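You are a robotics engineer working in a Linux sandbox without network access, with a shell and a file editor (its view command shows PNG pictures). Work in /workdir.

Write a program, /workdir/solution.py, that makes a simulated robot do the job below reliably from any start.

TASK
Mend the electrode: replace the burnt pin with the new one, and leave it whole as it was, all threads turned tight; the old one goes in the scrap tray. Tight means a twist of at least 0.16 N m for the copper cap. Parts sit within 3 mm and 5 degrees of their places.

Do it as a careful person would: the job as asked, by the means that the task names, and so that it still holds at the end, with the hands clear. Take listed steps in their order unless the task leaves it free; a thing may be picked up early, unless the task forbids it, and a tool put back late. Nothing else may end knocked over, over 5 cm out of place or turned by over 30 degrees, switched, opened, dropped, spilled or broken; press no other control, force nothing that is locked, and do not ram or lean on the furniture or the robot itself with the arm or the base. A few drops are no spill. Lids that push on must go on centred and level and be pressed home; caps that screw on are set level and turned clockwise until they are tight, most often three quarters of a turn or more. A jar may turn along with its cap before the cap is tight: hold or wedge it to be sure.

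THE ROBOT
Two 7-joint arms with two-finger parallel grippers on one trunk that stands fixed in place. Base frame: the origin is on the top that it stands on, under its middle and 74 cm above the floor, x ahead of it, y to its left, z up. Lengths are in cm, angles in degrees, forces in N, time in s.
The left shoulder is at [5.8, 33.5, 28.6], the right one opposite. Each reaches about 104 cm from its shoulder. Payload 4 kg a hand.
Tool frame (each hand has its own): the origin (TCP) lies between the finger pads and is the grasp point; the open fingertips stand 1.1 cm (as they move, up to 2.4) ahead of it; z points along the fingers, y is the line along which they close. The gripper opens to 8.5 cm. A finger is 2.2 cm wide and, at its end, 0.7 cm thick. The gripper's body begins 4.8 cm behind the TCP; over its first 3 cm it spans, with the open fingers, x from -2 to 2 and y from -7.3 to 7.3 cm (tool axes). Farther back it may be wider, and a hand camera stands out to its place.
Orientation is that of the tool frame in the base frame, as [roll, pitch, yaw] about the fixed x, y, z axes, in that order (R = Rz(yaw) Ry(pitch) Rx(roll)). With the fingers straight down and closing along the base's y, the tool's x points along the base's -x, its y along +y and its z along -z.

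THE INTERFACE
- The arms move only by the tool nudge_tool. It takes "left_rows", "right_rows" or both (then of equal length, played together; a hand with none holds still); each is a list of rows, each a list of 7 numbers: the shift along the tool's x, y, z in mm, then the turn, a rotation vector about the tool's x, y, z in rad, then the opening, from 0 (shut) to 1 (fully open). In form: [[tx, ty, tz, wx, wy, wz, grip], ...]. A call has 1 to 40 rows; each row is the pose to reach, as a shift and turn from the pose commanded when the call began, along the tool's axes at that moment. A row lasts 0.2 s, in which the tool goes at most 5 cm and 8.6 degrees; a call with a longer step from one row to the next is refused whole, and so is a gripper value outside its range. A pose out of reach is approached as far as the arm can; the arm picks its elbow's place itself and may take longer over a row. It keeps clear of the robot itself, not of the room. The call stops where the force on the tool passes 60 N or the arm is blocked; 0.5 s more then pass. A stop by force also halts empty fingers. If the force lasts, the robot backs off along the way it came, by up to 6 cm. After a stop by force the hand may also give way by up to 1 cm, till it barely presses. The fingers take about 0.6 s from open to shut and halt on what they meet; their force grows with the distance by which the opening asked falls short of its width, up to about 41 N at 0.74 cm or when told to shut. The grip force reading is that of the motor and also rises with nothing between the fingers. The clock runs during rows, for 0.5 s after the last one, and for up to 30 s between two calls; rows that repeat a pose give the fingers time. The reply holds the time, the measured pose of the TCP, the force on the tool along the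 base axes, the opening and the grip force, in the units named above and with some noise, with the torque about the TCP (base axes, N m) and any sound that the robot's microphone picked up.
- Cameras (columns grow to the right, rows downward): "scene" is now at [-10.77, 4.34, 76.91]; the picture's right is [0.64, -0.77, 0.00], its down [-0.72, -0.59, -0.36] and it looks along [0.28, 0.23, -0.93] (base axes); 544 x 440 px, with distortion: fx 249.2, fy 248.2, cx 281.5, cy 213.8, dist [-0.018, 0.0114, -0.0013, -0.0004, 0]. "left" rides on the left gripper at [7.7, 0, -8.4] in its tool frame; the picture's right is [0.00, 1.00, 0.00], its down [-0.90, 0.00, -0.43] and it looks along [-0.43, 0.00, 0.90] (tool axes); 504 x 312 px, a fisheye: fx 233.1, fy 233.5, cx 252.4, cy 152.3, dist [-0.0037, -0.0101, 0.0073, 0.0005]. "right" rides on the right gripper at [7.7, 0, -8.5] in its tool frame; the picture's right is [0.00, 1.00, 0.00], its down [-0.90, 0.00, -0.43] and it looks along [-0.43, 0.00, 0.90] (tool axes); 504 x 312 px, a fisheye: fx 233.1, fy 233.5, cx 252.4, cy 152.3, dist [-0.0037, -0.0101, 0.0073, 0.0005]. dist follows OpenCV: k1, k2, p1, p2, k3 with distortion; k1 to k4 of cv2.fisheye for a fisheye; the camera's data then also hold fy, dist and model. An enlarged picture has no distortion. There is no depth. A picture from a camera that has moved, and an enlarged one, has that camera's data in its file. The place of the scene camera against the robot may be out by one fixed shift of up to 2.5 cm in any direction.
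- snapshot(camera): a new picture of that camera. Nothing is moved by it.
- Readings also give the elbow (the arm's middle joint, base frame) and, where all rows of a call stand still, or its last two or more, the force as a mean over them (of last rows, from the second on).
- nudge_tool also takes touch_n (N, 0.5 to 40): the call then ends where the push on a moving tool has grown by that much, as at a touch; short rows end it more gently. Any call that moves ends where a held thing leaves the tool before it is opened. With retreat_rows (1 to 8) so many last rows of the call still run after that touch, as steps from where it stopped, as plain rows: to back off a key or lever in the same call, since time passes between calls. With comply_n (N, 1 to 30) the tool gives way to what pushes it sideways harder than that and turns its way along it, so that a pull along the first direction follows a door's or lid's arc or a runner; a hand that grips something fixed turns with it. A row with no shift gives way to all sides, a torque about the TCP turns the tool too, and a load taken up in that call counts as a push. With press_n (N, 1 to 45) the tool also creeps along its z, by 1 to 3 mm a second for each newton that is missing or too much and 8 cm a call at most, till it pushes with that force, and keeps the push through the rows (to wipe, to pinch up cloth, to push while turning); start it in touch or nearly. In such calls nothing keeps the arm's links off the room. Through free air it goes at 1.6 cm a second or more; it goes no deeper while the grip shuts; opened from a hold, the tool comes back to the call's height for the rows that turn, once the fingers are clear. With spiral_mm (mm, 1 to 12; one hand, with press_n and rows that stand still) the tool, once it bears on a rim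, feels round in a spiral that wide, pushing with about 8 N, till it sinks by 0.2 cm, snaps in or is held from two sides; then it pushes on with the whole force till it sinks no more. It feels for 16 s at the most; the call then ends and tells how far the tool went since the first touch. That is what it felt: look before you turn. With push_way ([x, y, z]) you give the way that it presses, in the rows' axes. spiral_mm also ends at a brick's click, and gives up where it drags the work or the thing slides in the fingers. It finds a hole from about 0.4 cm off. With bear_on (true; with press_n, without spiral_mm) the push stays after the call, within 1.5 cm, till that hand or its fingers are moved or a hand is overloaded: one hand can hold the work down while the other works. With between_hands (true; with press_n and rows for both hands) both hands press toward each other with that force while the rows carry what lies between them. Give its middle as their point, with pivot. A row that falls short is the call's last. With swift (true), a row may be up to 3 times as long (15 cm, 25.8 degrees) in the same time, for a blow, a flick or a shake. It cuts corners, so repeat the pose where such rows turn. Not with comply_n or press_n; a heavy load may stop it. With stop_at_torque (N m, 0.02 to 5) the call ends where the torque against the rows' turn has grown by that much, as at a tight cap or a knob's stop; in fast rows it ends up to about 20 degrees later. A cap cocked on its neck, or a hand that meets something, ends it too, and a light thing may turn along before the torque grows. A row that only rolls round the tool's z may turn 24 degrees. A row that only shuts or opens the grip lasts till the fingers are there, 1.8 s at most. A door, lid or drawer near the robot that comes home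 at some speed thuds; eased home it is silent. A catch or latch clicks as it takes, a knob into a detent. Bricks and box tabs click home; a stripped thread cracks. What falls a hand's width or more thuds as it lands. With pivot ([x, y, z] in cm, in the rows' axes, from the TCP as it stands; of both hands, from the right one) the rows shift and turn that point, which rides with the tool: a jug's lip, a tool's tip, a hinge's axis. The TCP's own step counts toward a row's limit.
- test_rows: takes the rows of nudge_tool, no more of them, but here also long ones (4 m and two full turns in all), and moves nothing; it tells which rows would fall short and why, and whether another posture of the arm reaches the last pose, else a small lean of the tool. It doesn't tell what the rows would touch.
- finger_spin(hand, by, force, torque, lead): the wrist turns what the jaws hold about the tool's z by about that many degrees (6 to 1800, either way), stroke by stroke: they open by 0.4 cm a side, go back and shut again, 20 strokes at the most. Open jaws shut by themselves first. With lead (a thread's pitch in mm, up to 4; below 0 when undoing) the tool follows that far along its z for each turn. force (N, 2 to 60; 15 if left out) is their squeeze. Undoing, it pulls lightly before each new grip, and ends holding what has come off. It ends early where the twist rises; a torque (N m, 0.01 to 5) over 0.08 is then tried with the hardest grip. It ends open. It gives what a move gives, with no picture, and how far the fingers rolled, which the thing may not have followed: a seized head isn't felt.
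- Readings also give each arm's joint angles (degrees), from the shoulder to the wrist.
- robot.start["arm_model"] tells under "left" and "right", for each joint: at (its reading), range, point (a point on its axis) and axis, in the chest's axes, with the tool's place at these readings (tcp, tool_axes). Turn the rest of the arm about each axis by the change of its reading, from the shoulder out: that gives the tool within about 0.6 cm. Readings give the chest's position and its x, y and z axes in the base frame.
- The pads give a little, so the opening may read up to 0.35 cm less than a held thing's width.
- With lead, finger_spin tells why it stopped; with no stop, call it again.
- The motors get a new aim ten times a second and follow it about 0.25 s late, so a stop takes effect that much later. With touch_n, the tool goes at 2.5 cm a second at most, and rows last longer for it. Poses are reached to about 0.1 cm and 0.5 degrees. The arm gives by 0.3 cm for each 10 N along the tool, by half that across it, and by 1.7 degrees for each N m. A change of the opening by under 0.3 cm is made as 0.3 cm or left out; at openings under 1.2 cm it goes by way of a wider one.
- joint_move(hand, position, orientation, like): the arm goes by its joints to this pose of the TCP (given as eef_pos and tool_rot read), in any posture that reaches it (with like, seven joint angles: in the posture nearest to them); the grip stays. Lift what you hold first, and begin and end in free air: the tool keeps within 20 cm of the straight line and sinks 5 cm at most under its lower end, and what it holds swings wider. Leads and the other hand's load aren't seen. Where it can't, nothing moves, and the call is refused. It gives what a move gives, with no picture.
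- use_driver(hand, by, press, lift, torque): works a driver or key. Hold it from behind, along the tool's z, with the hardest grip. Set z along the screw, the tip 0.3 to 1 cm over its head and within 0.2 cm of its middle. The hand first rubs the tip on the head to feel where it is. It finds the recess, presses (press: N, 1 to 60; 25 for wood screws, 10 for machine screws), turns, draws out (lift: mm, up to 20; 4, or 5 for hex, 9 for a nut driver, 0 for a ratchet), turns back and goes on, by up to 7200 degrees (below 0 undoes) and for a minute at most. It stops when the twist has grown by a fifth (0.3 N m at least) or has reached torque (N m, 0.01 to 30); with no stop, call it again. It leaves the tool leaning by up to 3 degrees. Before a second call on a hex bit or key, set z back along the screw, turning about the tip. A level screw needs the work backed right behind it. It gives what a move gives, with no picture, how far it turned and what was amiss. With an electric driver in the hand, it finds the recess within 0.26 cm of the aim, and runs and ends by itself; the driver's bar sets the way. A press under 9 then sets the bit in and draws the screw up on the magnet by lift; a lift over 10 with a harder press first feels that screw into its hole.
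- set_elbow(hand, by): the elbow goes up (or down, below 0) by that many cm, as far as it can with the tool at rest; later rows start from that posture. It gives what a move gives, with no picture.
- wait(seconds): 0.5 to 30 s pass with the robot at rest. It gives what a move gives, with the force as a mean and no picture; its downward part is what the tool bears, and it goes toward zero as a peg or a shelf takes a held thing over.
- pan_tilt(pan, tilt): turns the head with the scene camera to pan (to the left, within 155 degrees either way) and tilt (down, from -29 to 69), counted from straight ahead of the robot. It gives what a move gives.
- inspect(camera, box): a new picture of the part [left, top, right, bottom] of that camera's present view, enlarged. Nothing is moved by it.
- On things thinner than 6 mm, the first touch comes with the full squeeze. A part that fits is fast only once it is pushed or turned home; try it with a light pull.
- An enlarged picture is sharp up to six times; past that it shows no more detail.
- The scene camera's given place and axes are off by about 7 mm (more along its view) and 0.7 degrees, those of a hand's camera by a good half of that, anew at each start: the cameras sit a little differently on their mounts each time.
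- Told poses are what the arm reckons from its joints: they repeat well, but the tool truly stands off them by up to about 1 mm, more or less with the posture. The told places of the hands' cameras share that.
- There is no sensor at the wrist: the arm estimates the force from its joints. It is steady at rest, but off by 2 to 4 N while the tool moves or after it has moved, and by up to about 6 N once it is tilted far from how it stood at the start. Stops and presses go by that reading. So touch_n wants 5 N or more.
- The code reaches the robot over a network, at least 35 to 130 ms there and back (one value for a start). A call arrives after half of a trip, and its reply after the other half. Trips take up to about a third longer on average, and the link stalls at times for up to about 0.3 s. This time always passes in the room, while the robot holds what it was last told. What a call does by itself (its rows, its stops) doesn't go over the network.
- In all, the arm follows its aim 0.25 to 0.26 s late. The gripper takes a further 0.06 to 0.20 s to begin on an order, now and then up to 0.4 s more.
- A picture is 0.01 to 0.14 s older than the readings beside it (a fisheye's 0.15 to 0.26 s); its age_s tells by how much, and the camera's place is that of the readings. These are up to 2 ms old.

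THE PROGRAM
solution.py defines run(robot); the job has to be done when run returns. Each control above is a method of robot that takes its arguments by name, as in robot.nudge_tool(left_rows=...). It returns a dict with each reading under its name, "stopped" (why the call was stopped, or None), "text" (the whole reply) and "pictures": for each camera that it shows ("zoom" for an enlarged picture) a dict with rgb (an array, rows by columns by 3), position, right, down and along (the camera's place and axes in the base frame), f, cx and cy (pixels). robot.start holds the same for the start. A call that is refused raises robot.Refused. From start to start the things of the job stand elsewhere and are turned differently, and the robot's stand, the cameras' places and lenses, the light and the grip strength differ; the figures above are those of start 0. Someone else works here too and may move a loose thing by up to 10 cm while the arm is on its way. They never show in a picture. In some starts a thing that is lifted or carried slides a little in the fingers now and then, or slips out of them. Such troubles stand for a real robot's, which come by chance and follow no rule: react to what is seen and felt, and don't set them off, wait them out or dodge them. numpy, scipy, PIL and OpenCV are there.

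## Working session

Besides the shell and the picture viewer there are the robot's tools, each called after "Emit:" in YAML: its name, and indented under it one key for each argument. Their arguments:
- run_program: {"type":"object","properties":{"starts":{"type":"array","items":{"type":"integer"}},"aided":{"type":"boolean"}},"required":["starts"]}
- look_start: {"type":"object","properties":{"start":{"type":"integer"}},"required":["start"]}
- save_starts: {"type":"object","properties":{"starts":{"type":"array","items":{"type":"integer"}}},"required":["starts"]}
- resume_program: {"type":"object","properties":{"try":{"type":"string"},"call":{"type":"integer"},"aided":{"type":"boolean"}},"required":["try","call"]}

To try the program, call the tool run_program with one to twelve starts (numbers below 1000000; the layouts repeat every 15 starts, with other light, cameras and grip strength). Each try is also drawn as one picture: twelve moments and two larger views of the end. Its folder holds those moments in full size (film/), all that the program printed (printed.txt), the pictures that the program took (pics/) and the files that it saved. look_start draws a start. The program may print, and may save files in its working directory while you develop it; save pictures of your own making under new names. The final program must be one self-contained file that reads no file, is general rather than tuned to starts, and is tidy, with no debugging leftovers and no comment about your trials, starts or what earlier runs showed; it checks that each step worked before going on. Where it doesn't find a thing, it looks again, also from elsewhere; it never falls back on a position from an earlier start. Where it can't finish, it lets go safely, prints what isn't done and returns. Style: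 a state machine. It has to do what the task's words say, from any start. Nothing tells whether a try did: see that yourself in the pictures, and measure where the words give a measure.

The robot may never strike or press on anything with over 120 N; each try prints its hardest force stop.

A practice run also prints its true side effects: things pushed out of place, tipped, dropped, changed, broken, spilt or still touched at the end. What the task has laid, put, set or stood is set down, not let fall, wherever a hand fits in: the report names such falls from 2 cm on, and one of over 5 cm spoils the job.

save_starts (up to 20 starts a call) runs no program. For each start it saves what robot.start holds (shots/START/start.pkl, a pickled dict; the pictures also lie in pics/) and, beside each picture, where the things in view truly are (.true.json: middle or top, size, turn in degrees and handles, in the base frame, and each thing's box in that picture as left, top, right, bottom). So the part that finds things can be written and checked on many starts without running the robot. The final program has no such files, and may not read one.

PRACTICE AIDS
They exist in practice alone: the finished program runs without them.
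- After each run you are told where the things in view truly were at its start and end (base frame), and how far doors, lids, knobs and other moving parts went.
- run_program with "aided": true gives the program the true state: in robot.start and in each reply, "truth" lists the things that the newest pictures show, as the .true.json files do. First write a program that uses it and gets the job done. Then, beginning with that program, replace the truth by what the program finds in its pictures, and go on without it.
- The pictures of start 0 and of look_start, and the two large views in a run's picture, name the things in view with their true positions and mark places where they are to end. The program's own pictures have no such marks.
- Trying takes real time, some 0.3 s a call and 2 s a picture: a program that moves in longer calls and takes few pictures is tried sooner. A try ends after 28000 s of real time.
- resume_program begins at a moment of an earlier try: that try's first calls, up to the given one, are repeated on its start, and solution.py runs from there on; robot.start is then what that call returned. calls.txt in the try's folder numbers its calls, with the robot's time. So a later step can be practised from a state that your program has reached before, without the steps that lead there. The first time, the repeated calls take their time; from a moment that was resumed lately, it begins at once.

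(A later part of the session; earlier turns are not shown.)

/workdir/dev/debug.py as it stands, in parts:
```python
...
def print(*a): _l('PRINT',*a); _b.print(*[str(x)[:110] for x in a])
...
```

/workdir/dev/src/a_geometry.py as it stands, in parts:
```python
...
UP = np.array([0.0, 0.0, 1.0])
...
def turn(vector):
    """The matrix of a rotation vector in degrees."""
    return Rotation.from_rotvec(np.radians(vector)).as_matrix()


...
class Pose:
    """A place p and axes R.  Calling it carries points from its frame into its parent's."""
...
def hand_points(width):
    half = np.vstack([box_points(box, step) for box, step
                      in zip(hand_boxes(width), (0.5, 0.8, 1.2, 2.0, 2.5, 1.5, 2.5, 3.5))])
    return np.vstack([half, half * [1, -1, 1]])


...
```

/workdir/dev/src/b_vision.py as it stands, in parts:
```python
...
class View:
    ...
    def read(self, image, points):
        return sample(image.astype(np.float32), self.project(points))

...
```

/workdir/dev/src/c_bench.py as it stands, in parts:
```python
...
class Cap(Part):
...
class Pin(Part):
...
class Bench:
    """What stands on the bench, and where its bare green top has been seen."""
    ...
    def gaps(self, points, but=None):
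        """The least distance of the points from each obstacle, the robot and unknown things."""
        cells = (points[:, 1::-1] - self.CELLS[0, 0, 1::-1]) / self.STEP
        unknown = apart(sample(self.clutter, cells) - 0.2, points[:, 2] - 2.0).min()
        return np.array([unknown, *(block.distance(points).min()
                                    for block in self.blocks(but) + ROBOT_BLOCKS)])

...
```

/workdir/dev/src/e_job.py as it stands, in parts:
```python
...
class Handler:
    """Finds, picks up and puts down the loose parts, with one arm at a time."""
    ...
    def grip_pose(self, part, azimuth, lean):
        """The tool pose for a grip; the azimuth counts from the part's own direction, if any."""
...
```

```bash
cd /workdir/dev; tail -n +421 src/e_job.py; cat debug.py; cat mk.sh
```

```text
        starts = [Pose(self.cap.pose.p, R) for R in self.cap.stances()[0]]
        shifts = lattice(span(0.6, 0.04), span(0.6, 0.04), [0.0])
        for by in (-120, 0, 120):
            if self.hover(electrode.p, middle + by * self.arm.side, 16.0):
                close = self.arm.zoom(electrode.p + UP * 8.0, 3.8)
                pose, share = fit([close], CAP, starts, shifts, [0.5, 0.5, 0.02, 0.0, 0.0, 3.0],
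                                  hiding=self.hiding(self.cap))
                if share > GOOD_FIT:
                    places.append(pose.p * [1, 1, 0])
                    self.cap_yaw = bearing(pose.R[:, 0])
                view = self.glance()
                if self.new.pose is None:
                    self.spot(self.new, view)
        if not places:
            return "survey"
        self.place_electrode(Pose(np.mean(places, axis=0), electrode.R))
        if self.new.pose is None:
            self.find(self.new)
        return "unscrew"

    def straddle_cap(self, stroke):
        """Lowers the open fingers beside two flats of the cap, where such strokes are free."""
        arm, cap = self.arm, self.cap
        cap.pose = Pose(self.bench.electrode.p + UP * cap.pose.p[2], turn(UP * bearing(cap.pose.R[:, 0])))
        arm.grip(4.5)
        starts = [self.grip_pose(cap, azimuth, 0.0) for azimuth in range(0, 360, 60)]
        option = self.go_best([Option(0.0, lambda start=start: start, 6.5,
                                      [start.rolled(stroke * share) for share in (0.33, 0.67, 1.0)])
                               for start in starts if abs(arm.twist(start) - stroke) < 150], 4.5, cap)
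        if option is None:
            raise Setback("the hand can't turn round the cap")
        arm.move(option.make().shifted(UP * 3.2), 1.5)
        if not arm.lower(option.make(), 8.0, 0.25):
            raise Setback("the hand met something on its way down to the cap")

    def grip_flats(self, opening):
        self.arm.grip(opening)
        if abs(self.arm.width - self.cap.width) > 0.15:
            raise Setback("the fingers are not on the cap's flats")

    def unscrew(self):
        """Turns the cap back, stroke by stroke, till it follows a light pull."""
        self.use(self.worker)
        self.find(self.cap)
        if not self.bench.on_electrode(self.cap.pose):
            return "take_burnt"
        arm = self.arm
        self.straddle_cap(-120.0)
        for _ in range(15):
            self.grip_flats(0.0)
            low = arm.tool.p[2]
            if not arm.roll(-120.0):
                raise Setback("the cap does not turn")
            turned = arm.aim
            arm.play([turned.shifted(UP * 0.4)] * 3)
            if arm.tool.p[2] - low > 0.3:
                self.cap.pose = arm.tool @ Pose(UP * (fingertip(arm.width) + self.cap.hold_upright),
                                                np.diag([1.0, -1.0, -1.0]))
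                self.hold(self.cap)
                self.lift(PIN_SEAT + PIN.length)
                return "stow_cap"
            arm.play([turned.shifted(UP * PITCH / 3)])
            arm.grip(4.5)
            arm.roll(120.0)
        raise Setback("the cap does not come off")

    def stow_cap(self):
        self.set_down()
        return "take_burnt"

    def fetch(self, part):
        """Picks the part up, with the other arm if the working one can't get at it."""
        for arm in sorted(self.arms, key=lambda arm: arm is not self.worker):
            if arm is not self.arm:
                self.use(arm)
                self.find(part)
            if self.pick_up(part):
                return
        raise Setback(f"neither hand can get at the {part.name}")

    def must_regrip(self):
        """Whether the load is in the wrong hand, or sits too badly in it to be fitted."""
        arm = self.arm
        return (arm is not self.worker or abs(slant_of(arm.grasp)) > 33 or self.balked
                or abs(arm.width - arm.load.width) > 0.15)

    def scrap_in_tray(self):
        """Whether a look into the tray shows a pin's collar lying there."""
        view = self.find_tray()
        return any(self.bench.in_tray(view.along(ray, 1.1)) for ray in self.copper_blobs(view, self.burnt))

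    def take_burnt(self):
        self.use(self.worker)
        if self.burnt.pose is None and self.scrap_in_tray():
            self.scrapped = True
            return "finish" if self.tight else "take_new"
        self.scrapped = False
        self.find(self.burnt)
        self.fetch(self.burnt)
        return "scrap"

    def scrap(self):
        """Rests the burnt pin on the tray's floor, lying or well tilted, and lets go."""
        self.find_tray()
        tray = self.bench.tray
        tilts = {90: 0.0, -90: 0.0, 70: 0.3, -70: 0.3, 50: 0.5, -50: 0.5, 40: 1.2, -40: 1.2}
        options = [option for along in (0.0, -2.0, 2.0)
                   for option in self.puts(tray([0.0, along, TRAY_FLOOR]), tilts, 5.0, abs(along) / 6)]
        option = self.carry(options)
        red, other = tray_shares(self.arm.snapshot(), tray)
        if other > 0.35 * (red + other):
            raise Setback("the scrap tray is no longer where it was")
        if not self.touch_down(option, 1.0, 6.0):
            raise Setback("the burnt pin met something above the tray's floor")
        self.let_go()
        self.burnt.pose, self.burnt.lost_at = None, tray.p
        return "take_burnt"

    def take_new(self):
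        self.use(self.worker)
        self.find(self.new)
        pose = self.new.pose
        self.seated = self.bench.on_electrode(pose) and pose.p[2] < PIN_SEAT + 0.3 and pose.tilt < 5
        if self.seated:
            return "take_cap"
        self.fetch(self.new)
        return "insert"

    def put_on_electrode(self, height, clear):
        """Lowers the load down the electrode's axis to that height, feeling for it if it sticks."""
        arm, part = self.arm, self.arm.load
        if self.must_regrip():
            self.set_down()
            self.balked = False
            return
        azimuths = self.cap_yaw + np.arange(0, 360, part.symmetry)
        place, near = self.bench.electrode.p + UP * height, clear + 0.6 - height
        option = self.carry(self.puts(place, {0: 0.0}, near + 1.4, azimuths=azimuths))
        for spiral in (1.5, 2.0, 3.0, 5.0):
            if self.touch_down(option, near, 7.0):
                break
            arm.play([arm.aim] * 2, press_n=10.0, spiral_mm=spiral, push_way=(arm.aim.R.T @ -UP).tolist())
            self.see_grasp()
            near = arm.tool.p[2] - option.make().p[2] + 0.4
            if near < 0.75:
                break
            arm.move(arm.aim.shifted(UP * 0.4), 0.4)
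        else:
            self.balked = True
            self.lift(clear)
            self.remeasure()
            raise Setback(f"the {part.name} does not go down on the electrode")
        self.let_go()

    def remeasure(self):
        """Fixes the electrode's axis anew from beside it, with the arm as it is now."""
        arm, electrode = self.arm, self.bench.electrode
        arm.move(arm.aim.shifted(-3.5 * heading(azimuth_of(arm.aim))), 2.0)
        close = arm.zoom(electrode.p + UP * 7.0, 3.8)
        hiding = [(arm.load.shape, arm.tool @ arm.grasp)] + self.hiding(None)[:-1]
        shifts = lattice(span(0.4, 0.03), span(0.4, 0.03), [0.0])
        pose, share = fit([close], BODY, [electrode], shifts, [0.3, 0.3, 0, 0, 0, 0], hiding=hiding)
        if share > GOOD_FIT:
            self.bench.electrode = pose

    def insert(self):
        self.put_on_electrode(PIN_SEAT, NECK_TOP)
        return "take_new"

    def take_cap(self):
        self.use(self.worker)
        self.find(self.cap)
        pose = self.cap.pose
        level = pose.p[2] < THREAD_START + 0.35 and pose.tilt < 3
        if self.bench.on_electrode(pose) and (level or pose.p[2] < THREAD_START - 0.05):
            return "tighten"
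        self.fetch(self.cap)
        return "put_cap"

    def put_cap(self):
        self.put_on_electrode(THREAD_START, PIN_SEAT + PIN.length)
        return "take_cap"

    def meets_resistance(self, angle):
        """Turns the cap on; True once it holds so fast that its flats wedge the jaws apart."""
        arm, width = self.arm, self.arm.width
        end = azimuth_of(arm.aim) - angle
        for _ in range(6):
            left = wrap(azimuth_of(arm.aim) - end)
            if left < 2.0:
                break
            if not arm.roll(left, 10.0, stop_at_torque=0.4) and arm.width < width + 0.05:
                arm.roll(4.0, 2.0)
            if arm.width >= width + 0.05:
                return True
        return False

    def tighten(self):
        """Screws the cap on till it resists.  It is tight if it is then down on its seat."""
        arm, foot = self.arm, self.cap.pose.p[2]
        self.straddle_cap(120.0)
        for _ in range(12):
            self.grip_flats(2.7)
            arm.play([arm.aim.shifted(UP * -0.12)])
            resisted = self.meets_resistance(120.0)
            if resisted:
                break
            sunk = np.clip(foot - CAP_SEAT, 0.0, PITCH / 3)
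            foot -= sunk
            arm.play([arm.aim.shifted(UP * (0.12 - sunk))])
            arm.grip(4.5)
            arm.roll(-120.0)
        self.let_go()
        self.find(self.cap)
        self.tight = resisted and self.cap.pose.p[2] < CAP_SEAT + 0.2
        return "take_burnt" if self.tight else "unscrew" if resisted else "take_cap"

    def finish(self):
        self.clear_hands()
        print("Done: the new pin is in, the cap is tight and the burnt pin lies in the scrap tray.")
        return None

    def recover(self, state):
        """Frees the fingers unless they carry something, and names the state to go on with."""
        arm = self.arm
        if arm and arm.load:
            return state if state in self.AFTER_SETBACK else {
                self.cap: "put_cap" if self.seated else "stow_cap", self.burnt: "scrap", self.new: "insert"}[arm.load]
        if arm and arm.opening < arm.width - 0.1:
            self.let_go()
        return self.AFTER_SETBACK.get(state, state)

    def clear_hands(self):
        if self.arm and self.arm.aim.p[2] < 24.0:
            self.arm.move(self.arm.aim.at_height(24.0), 2.0)

    def give_up(self, robot):
        """Puts down what is held, draws the hand back and tells what is left to do."""
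        for step in (self.set_down, self.set_down, self.clear_hands):
            try:
                if step == self.clear_hands or (self.arm and self.arm.load):
                    step()
            except (Setback, robot.Refused) as trouble:
                print(f"While stopping: {trouble}")
        steps = {"the burnt pin is not in the scrap tray": self.scrapped,
                 "the new pin is not in the electrode": self.seated,
                 "the cap is not screwed on tight": self.tight}
        print("Not finished: " + "; ".join(step for step, done in steps.items() if not done) + ".")


def run(robot):
    job = Job(robot)
    state, failed, visits = "survey", False, Counter()
    while state:
        visits[state] += 1
        if visits[state] > job.MAX_VISITS:
            job.give_up(robot)
            return
        try:
            if failed:
                failed, state = False, job.recover(state)
            state = getattr(job, state)()
        except (Setback, robot.Refused) as trouble:
            print(f"{state}: {trouble}")
            failed = True


# ---- development only
import builtins as _b, time as _time, traceback as _tb, sys as _sys, pickle as _pk
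_log=open('log.txt','w'); _n=[0]; _last={}
def _l(*a): _b.print(*a,file=_log,flush=True)
def print(*a): _l('PRINT',*a); _b.print(*[str(x)[:110] for x in a])
def _f(v,n=2): return '['+' '.join('%.*f'%(n,x) for x in np.ravel(v))+']'
_fit=fit
def fit(views,shape,starts,shifts,spread,axes=np.eye(3),hiding=(),**kw):
    t=_time.process_time(); pose,share=_fit(views,shape,starts,shifts,spread,axes,hiding,**kw); _n[0]+=1
    who=_sys._getframe(1).f_code.co_name; name=[k for k in('CAP','PIN','BODY','WHOLE','OPEN_PADS') if globals()[k] is shape][0]
    extra=''
    if who=='in_fingers': g=views[0].tool.inverse()@pose; extra='grasp %s slant %.1f'%(_f(g.p),slant_of(g))
    mid=pose(UP*getattr(shape,'length',0)/2)
    tr=[t_ for t_ in _last.get('truth') or [] if t_['name'] in {'CAP':['copper cap'],'PIN':['pin','burnt pin']}.get(name,[])]
    if tr:
        t_=min(tr,key=lambda t_:np.linalg.norm(mid-t_['centre'])); extra+=' ERR %s tilt %s %s'%(_f(mid-t_['centre']),t_['tilt'],t_['name'])
    _l('FIT',_n[0],who,name,'q%.2f'%share,_f(pose.p),'tilt %.1f yaw %.0f'%(pose.tilt,bearing(pose.R[:,0])),extra,'%.1fs'%(_time.process_time()-t))
    im=np.ascontiguousarray(views[0].picture['rgb']).astype(np.uint8).copy()
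    for u in Outline(views[0],shape,pose,hiding).pixels: cv2.circle(im,(int(round(u[0]*16)),int(round(u[1]*16))),14,(0,255,255),-1,cv2.LINE_AA,4)
    cv2.imwrite('fit_%03d.jpg'%_n[0],im[...,::-1])
    v=views[0]; pr=lambda P:(P.p,P.R); nm=lambda s:[k for k in('CAP','PIN','BODY','WHOLE','OPEN_PADS') if globals()[k] is s][0]
    if name!='OPEN_PADS': _pk.dump(dict(who=who,jpg=cv2.imencode('.jpg',np.asarray(v.picture['rgb'],np.uint8),[1,97])[1],lens={k:x for k,x in v.picture.items() if k!='rgb'},tool=pr(v.tool),cam=pr(v.camera),width=v.width,shape=name,starts=[pr(s) for s in starts],shifts=shifts.astype(np.float32),spread=spread,axes=axes,hiding=[(nm(s),pr(P)) for s,P in hiding],kw=kw,pose=pr(pose),share=share,truth=tr),open('fit_%03d.pkl'%_n[0],'wb'))
    return pose,share
class _Robot:
    def __init__(s,r): s.r=r; s.start=r.start; s.Refused=r.Refused; s.k=0
    def __getattr__(s,name):
        def call(**kw):
            try: r=getattr(s.r,name)(**kw)
            except s.Refused as e: _l('REFUSED',name,str(e)[:200]); raise
            s.k+=1
            if name=='test_rows': _l('  test',r['text'][:170].replace('\n',' ')); return r
            if 'truth' in r and r.get('pictures'): _last['truth']=r['truth']
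            h=kw.get('hand') or kw.get('camera') or ('left' if 'left_rows' in kw else 'right')
            if name in('inspect','snapshot'): _l('  %d %s'%(s.k,name)); return r
            P=Pose(r[h+'_eef_pos'],Rotation.from_euler('xyz',r[h+'_tool_rot'],degrees=True).as_matrix())
            ex=' | '.join(l.split('; the commanded')[0][:200] for l in r['text'].split('\n') if not l.startswith(('left_','right_','clock','chest','head','stops so')) and 'joints allow' not in l)
            _l('  %d t%.0f %s %s%s az%.1f ln%.1f F%s Tz%.2f w%.2f gf%.0f'%(s.k,r['clock'],name[:5],h[0],_f(P.p),wrap(azimuth_of(P)),lean_of(P),_f(r[h+'_force'],0),r[h+'_torque'][2],r[h+'_grip_width'],r[h+'_gripper_force']),*[k for k in kw if not k.endswith('rows') and name=='nudge_tool'],('>> '+ex) if ex else '')
            return r
        return call
def _state(name):
    f=getattr(Job,name)
    def g(self,*a): _l('STATE',name); return f(self,*a)
    setattr(Job,name,g)
for _s in 'survey measure unscrew stow_cap take_burnt scrap take_new insert take_cap put_cap tighten finish recover'.split(): _state(_s)
def _wrap(cls):
    _lr=cls.looks_right
    def _looks(self,view,pose):
        ok=_lr(self,view,pose)
        if cls is Pin: _l('   colour',self.name,ok,'light %.2f'%np.median(view.read(view.light,pose(np.vstack([circle(0.2,z,6) for z in (4.4,4.7,5.0)])))))
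        elif not ok: _l('   colour cap False')
        return ok
    cls.looks_right=_looks
_wrap(Pin); _wrap(Cap)
_inf=Pin.in_fingers
def _in(self,view,start):
    P=_inf(self,view,start); g=view.tool.inverse()@P; mid=P(UP*2.8)
    tr=[t for t in _last.get('truth') or [] if t['name'] in('pin','burnt pin')]; ex=''
    if tr: t=min(tr,key=lambda t:np.linalg.norm(mid-t['centre'])); ex='ERR %s tilt %s %s'%(_f(mid-t['centre']),t['tilt'],t['name'])
    _l('FIT 0 in_fingers PIN q1.00 slid %.2f grasp %s slant %.1f'%(P.p[2]-start.p[2],_f(g.p),slant_of(g)),ex); return P
Pin.in_fingers=_in
_play=Arm.play
def _pl(self,poses,**o):
    try: return _play(self,poses,**o)
    finally: _l('      off',_f(self.tool.p-poses[-1].p),'%.2f'%np.linalg.norm(turn_of(self.tool.R@poses[-1].R.T)))
Arm.play=_pl
_run=run
def run(robot):
    try: _run(_Robot(robot))
    except Exception: _l(_tb.format_exc()); raise
#!/bin/bash
cd /workdir/dev
if [ "$1" = final ]; then cat src/[a-e]_*.py > ../solution.py; else cat src/[a-e]_*.py debug.py > ../solution.py; fi
python -m pyflakes ../solution.py 2>/dev/null; python -c "compile(open('../solution.py').read(),'s','exec')"; wc -l ../solution.py
```

```bash
cd /workdir; grep -n "FIT 19" runs/025_start17/log.txt; awk '/STATE put_cap/{c++} c>=1' runs/025_start17/log.txt | grep -v "^      off" | cut -c1-230 | head -90; ls runs/025_start17 | head -20
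```

```text
320:FIT 19 identify CAP q0.32 [19.96 16.47 0.00] tilt 0.0 yaw 39  ERR [-0.64 -0.23 0.25] tilt 90 copper cap 0.6s
STATE put_cap
  test every row is in reach
  165 t233 nudge r[22.45 12.01 16.80] az160.2 ln0.1 F[1 0 0] Tz-0.23 w0.00 gf30 >> heard: thud | stopped in row 7 (right hand): the held thing left the tool
  166 t237 wait r[22.45 12.01 16.78] az160.2 ln0.1 F[0 0 1] Tz-0.24 w0.00 gf30 
PRINT put_cap: the copper cap slipped out of the fingers
STATE recover
STATE take_cap
  test every row is in reach
  168 t238 nudge r[22.43 11.98 18.03] az160.2 ln0.1 F[0 -0 -0] Tz-0.14 w0.00 gf30 
  169 snapshot
  170 inspect
FIT 19 identify CAP q0.32 [19.96 16.47 0.00] tilt 0.0 yaw 39  ERR [-0.64 -0.23 0.25] tilt 90 copper cap 0.6s
FIT 20 identify CAP q0.96 [19.45 17.99 1.50] tilt 90.0 yaw 39  ERR [-0.04 -0.07 0.00] tilt 90 copper cap 2.5s
  171 t243 nudge r[22.43 11.98 18.03] az160.2 ln0.1 F[0 -0 -0] Tz-0.14 w4.67 gf0 
  172 t244 nudge r[22.43 12.02 24.06] az160.2 ln0.1 F[-0 0 0] Tz-0.13 w4.67 gf0 
  173 t249 joint r[30.02 -62.06 34.01] az-40.0 ln0.0 F[0 0 1] Tz-0.20 w4.67 gf0 
  174 t254 joint l[25.93 -0.05 28.01] az-0.2 ln0.1 F[2 1 -1] Tz0.18 w8.52 gf0 
  175 t256 nudge l[25.95 -0.03 28.03] az-0.2 ln0.1 F[2 1 -1] Tz0.20 w8.52 gf0 
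  176 inspect
  177 inspect
FIT 21 calibrate OPEN_PADS q0.98 [-0.18 0.06 0.19] tilt 0.1 yaw 0  0.7s
  test every row is in reach
  179 t259 nudge l[19.44 18.02 18.00] az-0.2 ln0.1 F[1 -1 1] Tz0.13 w8.52 gf0 
  180 snapshot
  181 inspect
FIT 22 recheck CAP q0.86 [19.47 18.02 1.50] tilt 90.1 yaw 39  ERR [-0.02 -0.03 -0.01] tilt 90 copper cap 0.3s
  182 t262 nudge l[19.44 18.01 18.00] az-0.2 ln0.1 F[1 -1 1] Tz0.14 w4.73 gf0 
PRINT take_cap: neither hand can get at the copper cap
STATE recover
STATE take_cap
  183 t263 nudge l[19.43 18.07 23.99] az-0.2 ln0.1 F[0 0 -2] Tz0.07 w4.73 gf0 
  184 t269 joint l[30.01 62.00 34.00] az40.0 ln0.0 F[-0 -0 0] Tz0.10 w4.73 gf0 
  185 t274 joint r[26.02 0.03 27.99] az0.0 ln0.1 F[-1 0 0] Tz-0.06 w4.67 gf0 
  test every row is in reach
  187 t277 nudge r[19.45 17.97 18.02] az-0.0 ln0.1 F[1 0 1] Tz-0.11 w4.67 gf0 
  188 snapshot
  189 inspect
FIT 23 recheck CAP q0.90 [19.42 17.91 1.52] tilt 90.0 yaw 39  ERR [-0.07 -0.14 0.02] tilt 90 copper cap 0.3s
  190 t279 nudge r[19.45 17.96 18.03] az0.0 ln0.1 F[1 0 1] Tz-0.12 w4.67 gf0 
  191 t280 nudge r[19.49 18.01 24.02] az0.0 ln0.1 F[0 0 -0] Tz-0.14 w4.67 gf0 
  192 t287 joint r[30.02 -62.02 33.98] az-40.0 ln-0.1 F[-1 0 -2] Tz-0.19 w4.67 gf0 
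  193 t292 joint l[26.03 0.01 27.98] az0.1 ln-0.2 F[1 1 0] Tz0.05 w4.73 gf0 
  test every row is in reach
  195 t295 nudge l[19.44 17.85 17.90] az-0.0 ln0.2 F[0 -1 0] Tz0.16 w4.73 gf0 
  196 snapshot
  197 inspect
FIT 24 recheck CAP q0.87 [19.46 18.00 1.55] tilt 90.1 yaw 39  ERR [-0.03 -0.05 0.05] tilt 90 copper cap 0.3s
  198 t297 nudge l[19.44 17.84 17.90] az0.0 ln0.2 F[0 -1 0] Tz0.17 w4.73 gf0 
PRINT take_cap: neither hand can get at the copper cap
STATE recover
STATE take_cap
  199 t298 nudge l[19.41 17.89 23.97] az-0.0 ln0.2 F[0 0 0] Tz0.09 w4.73 gf0 
  200 t304 joint l[29.99 62.04 34.00] az39.8 ln0.0 F[1 0 0] Tz0.10 w4.73 gf0 
  201 t310 joint r[26.01 -0.03 27.97] az-0.0 ln0.3 F[0 1 0] Tz-0.19 w4.67 gf0 
  test every row is in reach
  203 t312 nudge r[19.42 18.02 18.10] az-0.0 ln-0.2 F[-0 1 1] Tz-0.19 w4.67 gf0 
  204 snapshot
  205 inspect
FIT 25 recheck CAP q0.90 [19.41 17.90 1.55] tilt 90.1 yaw 39  ERR [-0.08 -0.16 0.05] tilt 90 copper cap 0.3s
  206 t314 nudge r[19.43 18.02 18.11] az-0.0 ln-0.2 F[-0 1 1] Tz-0.19 w4.67 gf0 
  207 t315 nudge r[19.46 18.06 24.10] az-0.0 ln-0.2 F[-0 2 1] Tz-0.29 w4.67 gf0 
  208 t322 joint r[30.02 -62.00 34.04] az-39.7 ln0.3 F[0 0 1] Tz-0.18 w4.67 gf0 
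  209 t328 joint l[25.97 0.01 28.00] az-0.1 ln0.0 F[3 2 -1] Tz0.22 w4.73 gf0 
  test every row is in reach
  211 t331 nudge l[19.38 17.83 17.93] az-0.1 ln-0.1 F[-0 0 0] Tz0.07 w4.73 gf0 
  212 snapshot
  213 inspect
FIT 26 recheck CAP q0.88 [19.48 18.02 1.53] tilt 90.2 yaw 39  ERR [-0.01 -0.04 0.02] tilt 90 copper cap 0.3s
  214 t332 nudge l[19.39 17.82 17.93] az-0.1 ln-0.1 F[0 0 0] Tz0.07 w4.73 gf0 
PRINT take_cap: neither hand can get at the copper cap
STATE recover
STATE take_cap
  215 t334 nudge l[19.39 17.87 23.93] az-0.1 ln-0.1 F[1 0 0] Tz0.00 w4.73 gf0 
  216 t339 joint l[29.99 62.02 34.01] az39.9 ln0.0 F[2 -0 -1] Tz0.08 w4.73 gf0 
  217 t345 joint r[26.02 0.05 27.94] az-0.3 ln0.1 F[0 0 -0] Tz-0.03 w4.67 gf0 
  test every row is in reach
  219 t348 nudge r[19.35 17.96 18.09] az0.2 ln0.1 F[1 0 -0] Tz0.00 w4.67 gf0 
  220 snapshot
  221 inspect
FIT 27 recheck CAP q0.89 [19.39 17.89 1.52] tilt 90.1 yaw 39  ERR [-0.10 -0.16 0.02] tilt 90 copper cap 0.3s
  222 t349 nudge r[19.36 17.95 18.11] az0.2 ln0.1 F[1 0 -0] Tz0.00 w4.67 gf0 
  223 t351 nudge r[19.37 17.98 24.04] az0.1 ln0.1 F[0 1 -0] Tz-0.07 w4.67 gf0 
  224 t357 joint r[29.99 -61.98 33.98] az-40.0 ln0.0 F[0 0 -0] Tz-0.14 w4.67 gf0 
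  225 t363 joint l[26.00 -0.02 27.97] az0.0 ln-0.0 F[1 -0 0] Tz0.07 w4.73 gf0 
  test every row is in reach
  227 t366 nudge l[19.36 17.85 17.90] az0.0 ln-0.1 F[1 0 -1] Tz0.13 w4.73 gf0 
  228 snapshot
  229 inspect
FIT 28 recheck CAP q0.87 [19.47 18.02 1.52] tilt 90.1 yaw 39  ERR [-0.02 -0.04 0.01] tilt 90 copper cap 0.3s
  230 t368 nudge l[19.37 17.84 17.91] az0.0 ln-0.1 F[1 0 -1] Tz0.12 w4.73 gf0 
calls.txt
film
film.png
fit_001.jpg
fit_002.jpg
fit_002.pkl
fit_003.jpg
fit_003.pkl
fit_004.jpg
fit_004.pkl
fit_005.jpg
fit_005.pkl
fit_006.jpg
fit_006.pkl
fit_007.jpg
fit_007.pkl
fit_008.jpg
fit_008.pkl
fit_009.jpg
fit_009.pkl
```

View /workdir/runs/025_start17/film.png

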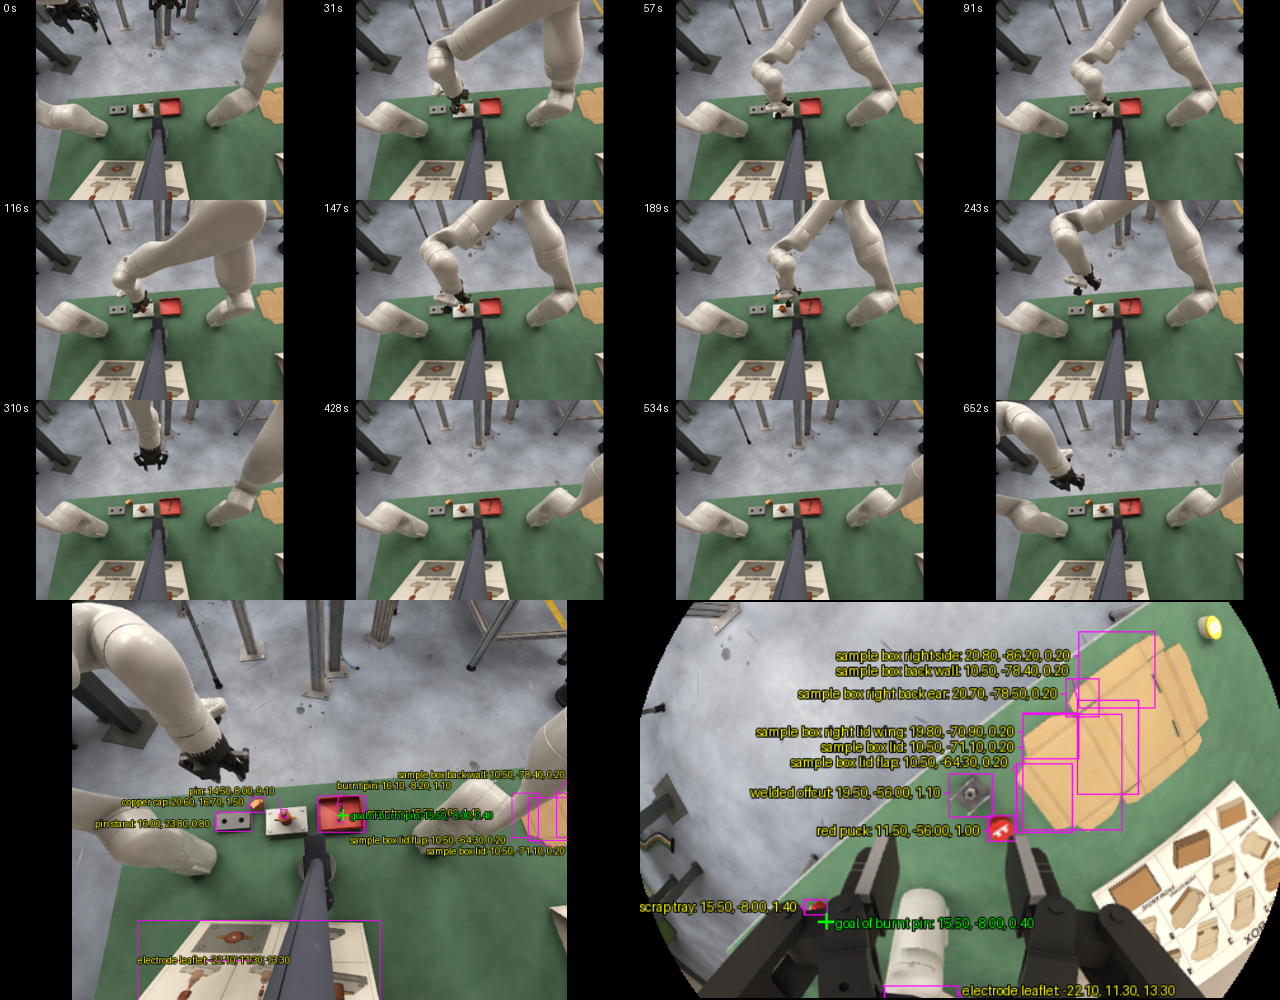

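```bash
cd /workdir/dev; cat ed.py; cat > /tmp/t1.py <<'EOF'
import sys,types,numpy as np
src=''.join(open(f'/workdir/dev/src/{n}').read() for n in ['a_geometry.py','b_vision.py','c_bench.py','d_arm.py','e_job.py'])
exec(src)
h=Handler.__new__(Handler)
h.cap, h.burnt, h.new = Cap("copper cap"), Pin("burnt pin", False), Pin("new pin", True)
h.bench=Bench([h.cap,h.burnt,h.new]); h.bench.electrode=Pose([14.5,8,0]); h.bench.tray=Pose([15.5,-8,0])
h.cap.pose=Pose([19.45,17.99,1.5],turn(UP*39)@turn([90,0,0]))
pts=hand_points(4.7)
for az,lean in [(180,55),(0,-35),(0,0),(180,20),(0,20)]:
    P=h.grip_pose(h.cap,az,lean); print(az,lean,np.round(h.bench.gaps(P(pts),h.cap),2),P(pts)[:,2].min().round(2))
EOF
python /tmp/t1.py; cp -r src bak/v2
```

```text
def sub(p,a,b,n=1):
    p='/workdir/dev/src/'+p; s=open(p).read()
    assert s.count(a)>=1,(p,a)
    assert n!=1 or s.count(a)==1,('many',p,a)
    open(p,'w').write(s.replace(a,b))
180 55 [-0.2  -0.43  3.18  1.95  2.53  8.16  5.31  4.12  0.51  7.07  7.07 12.32
 17.11 16.33 33.33 14.92 12.09 18.92 21.42] 0.45
0 -35 [-0.2  -0.48  2.98  1.69  2.28  8.48  5.01  5.66  0.51  9.63  9.63 12.9
 18.4  15.73 34.19 14.57 11.94 18.42 20.39] 0.51
0 0 [-0.2  -0.26  2.81  1.93  2.33  9.65  4.34  8.38  0.55 13.15 13.08 14.34
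 23.8  11.86 38.63 14.46 11.94 18.21 18.08] 0.55
180 20 [-0.2  -0.3   2.78  1.7   2.29  9.03  4.78  7.16  0.52 11.43 11.43 13.62
 22.96 10.36 36.24 14.5  11.93 18.23 19.05] 0.54
0 20 [-0.2  -0.22  3.08  2.79  2.97 10.48  4.14  8.88  0.51 14.21 14.01 15.25
 26.52  3.17 41.26 14.5  12.07 18.2  12.2 ] 0.54
```

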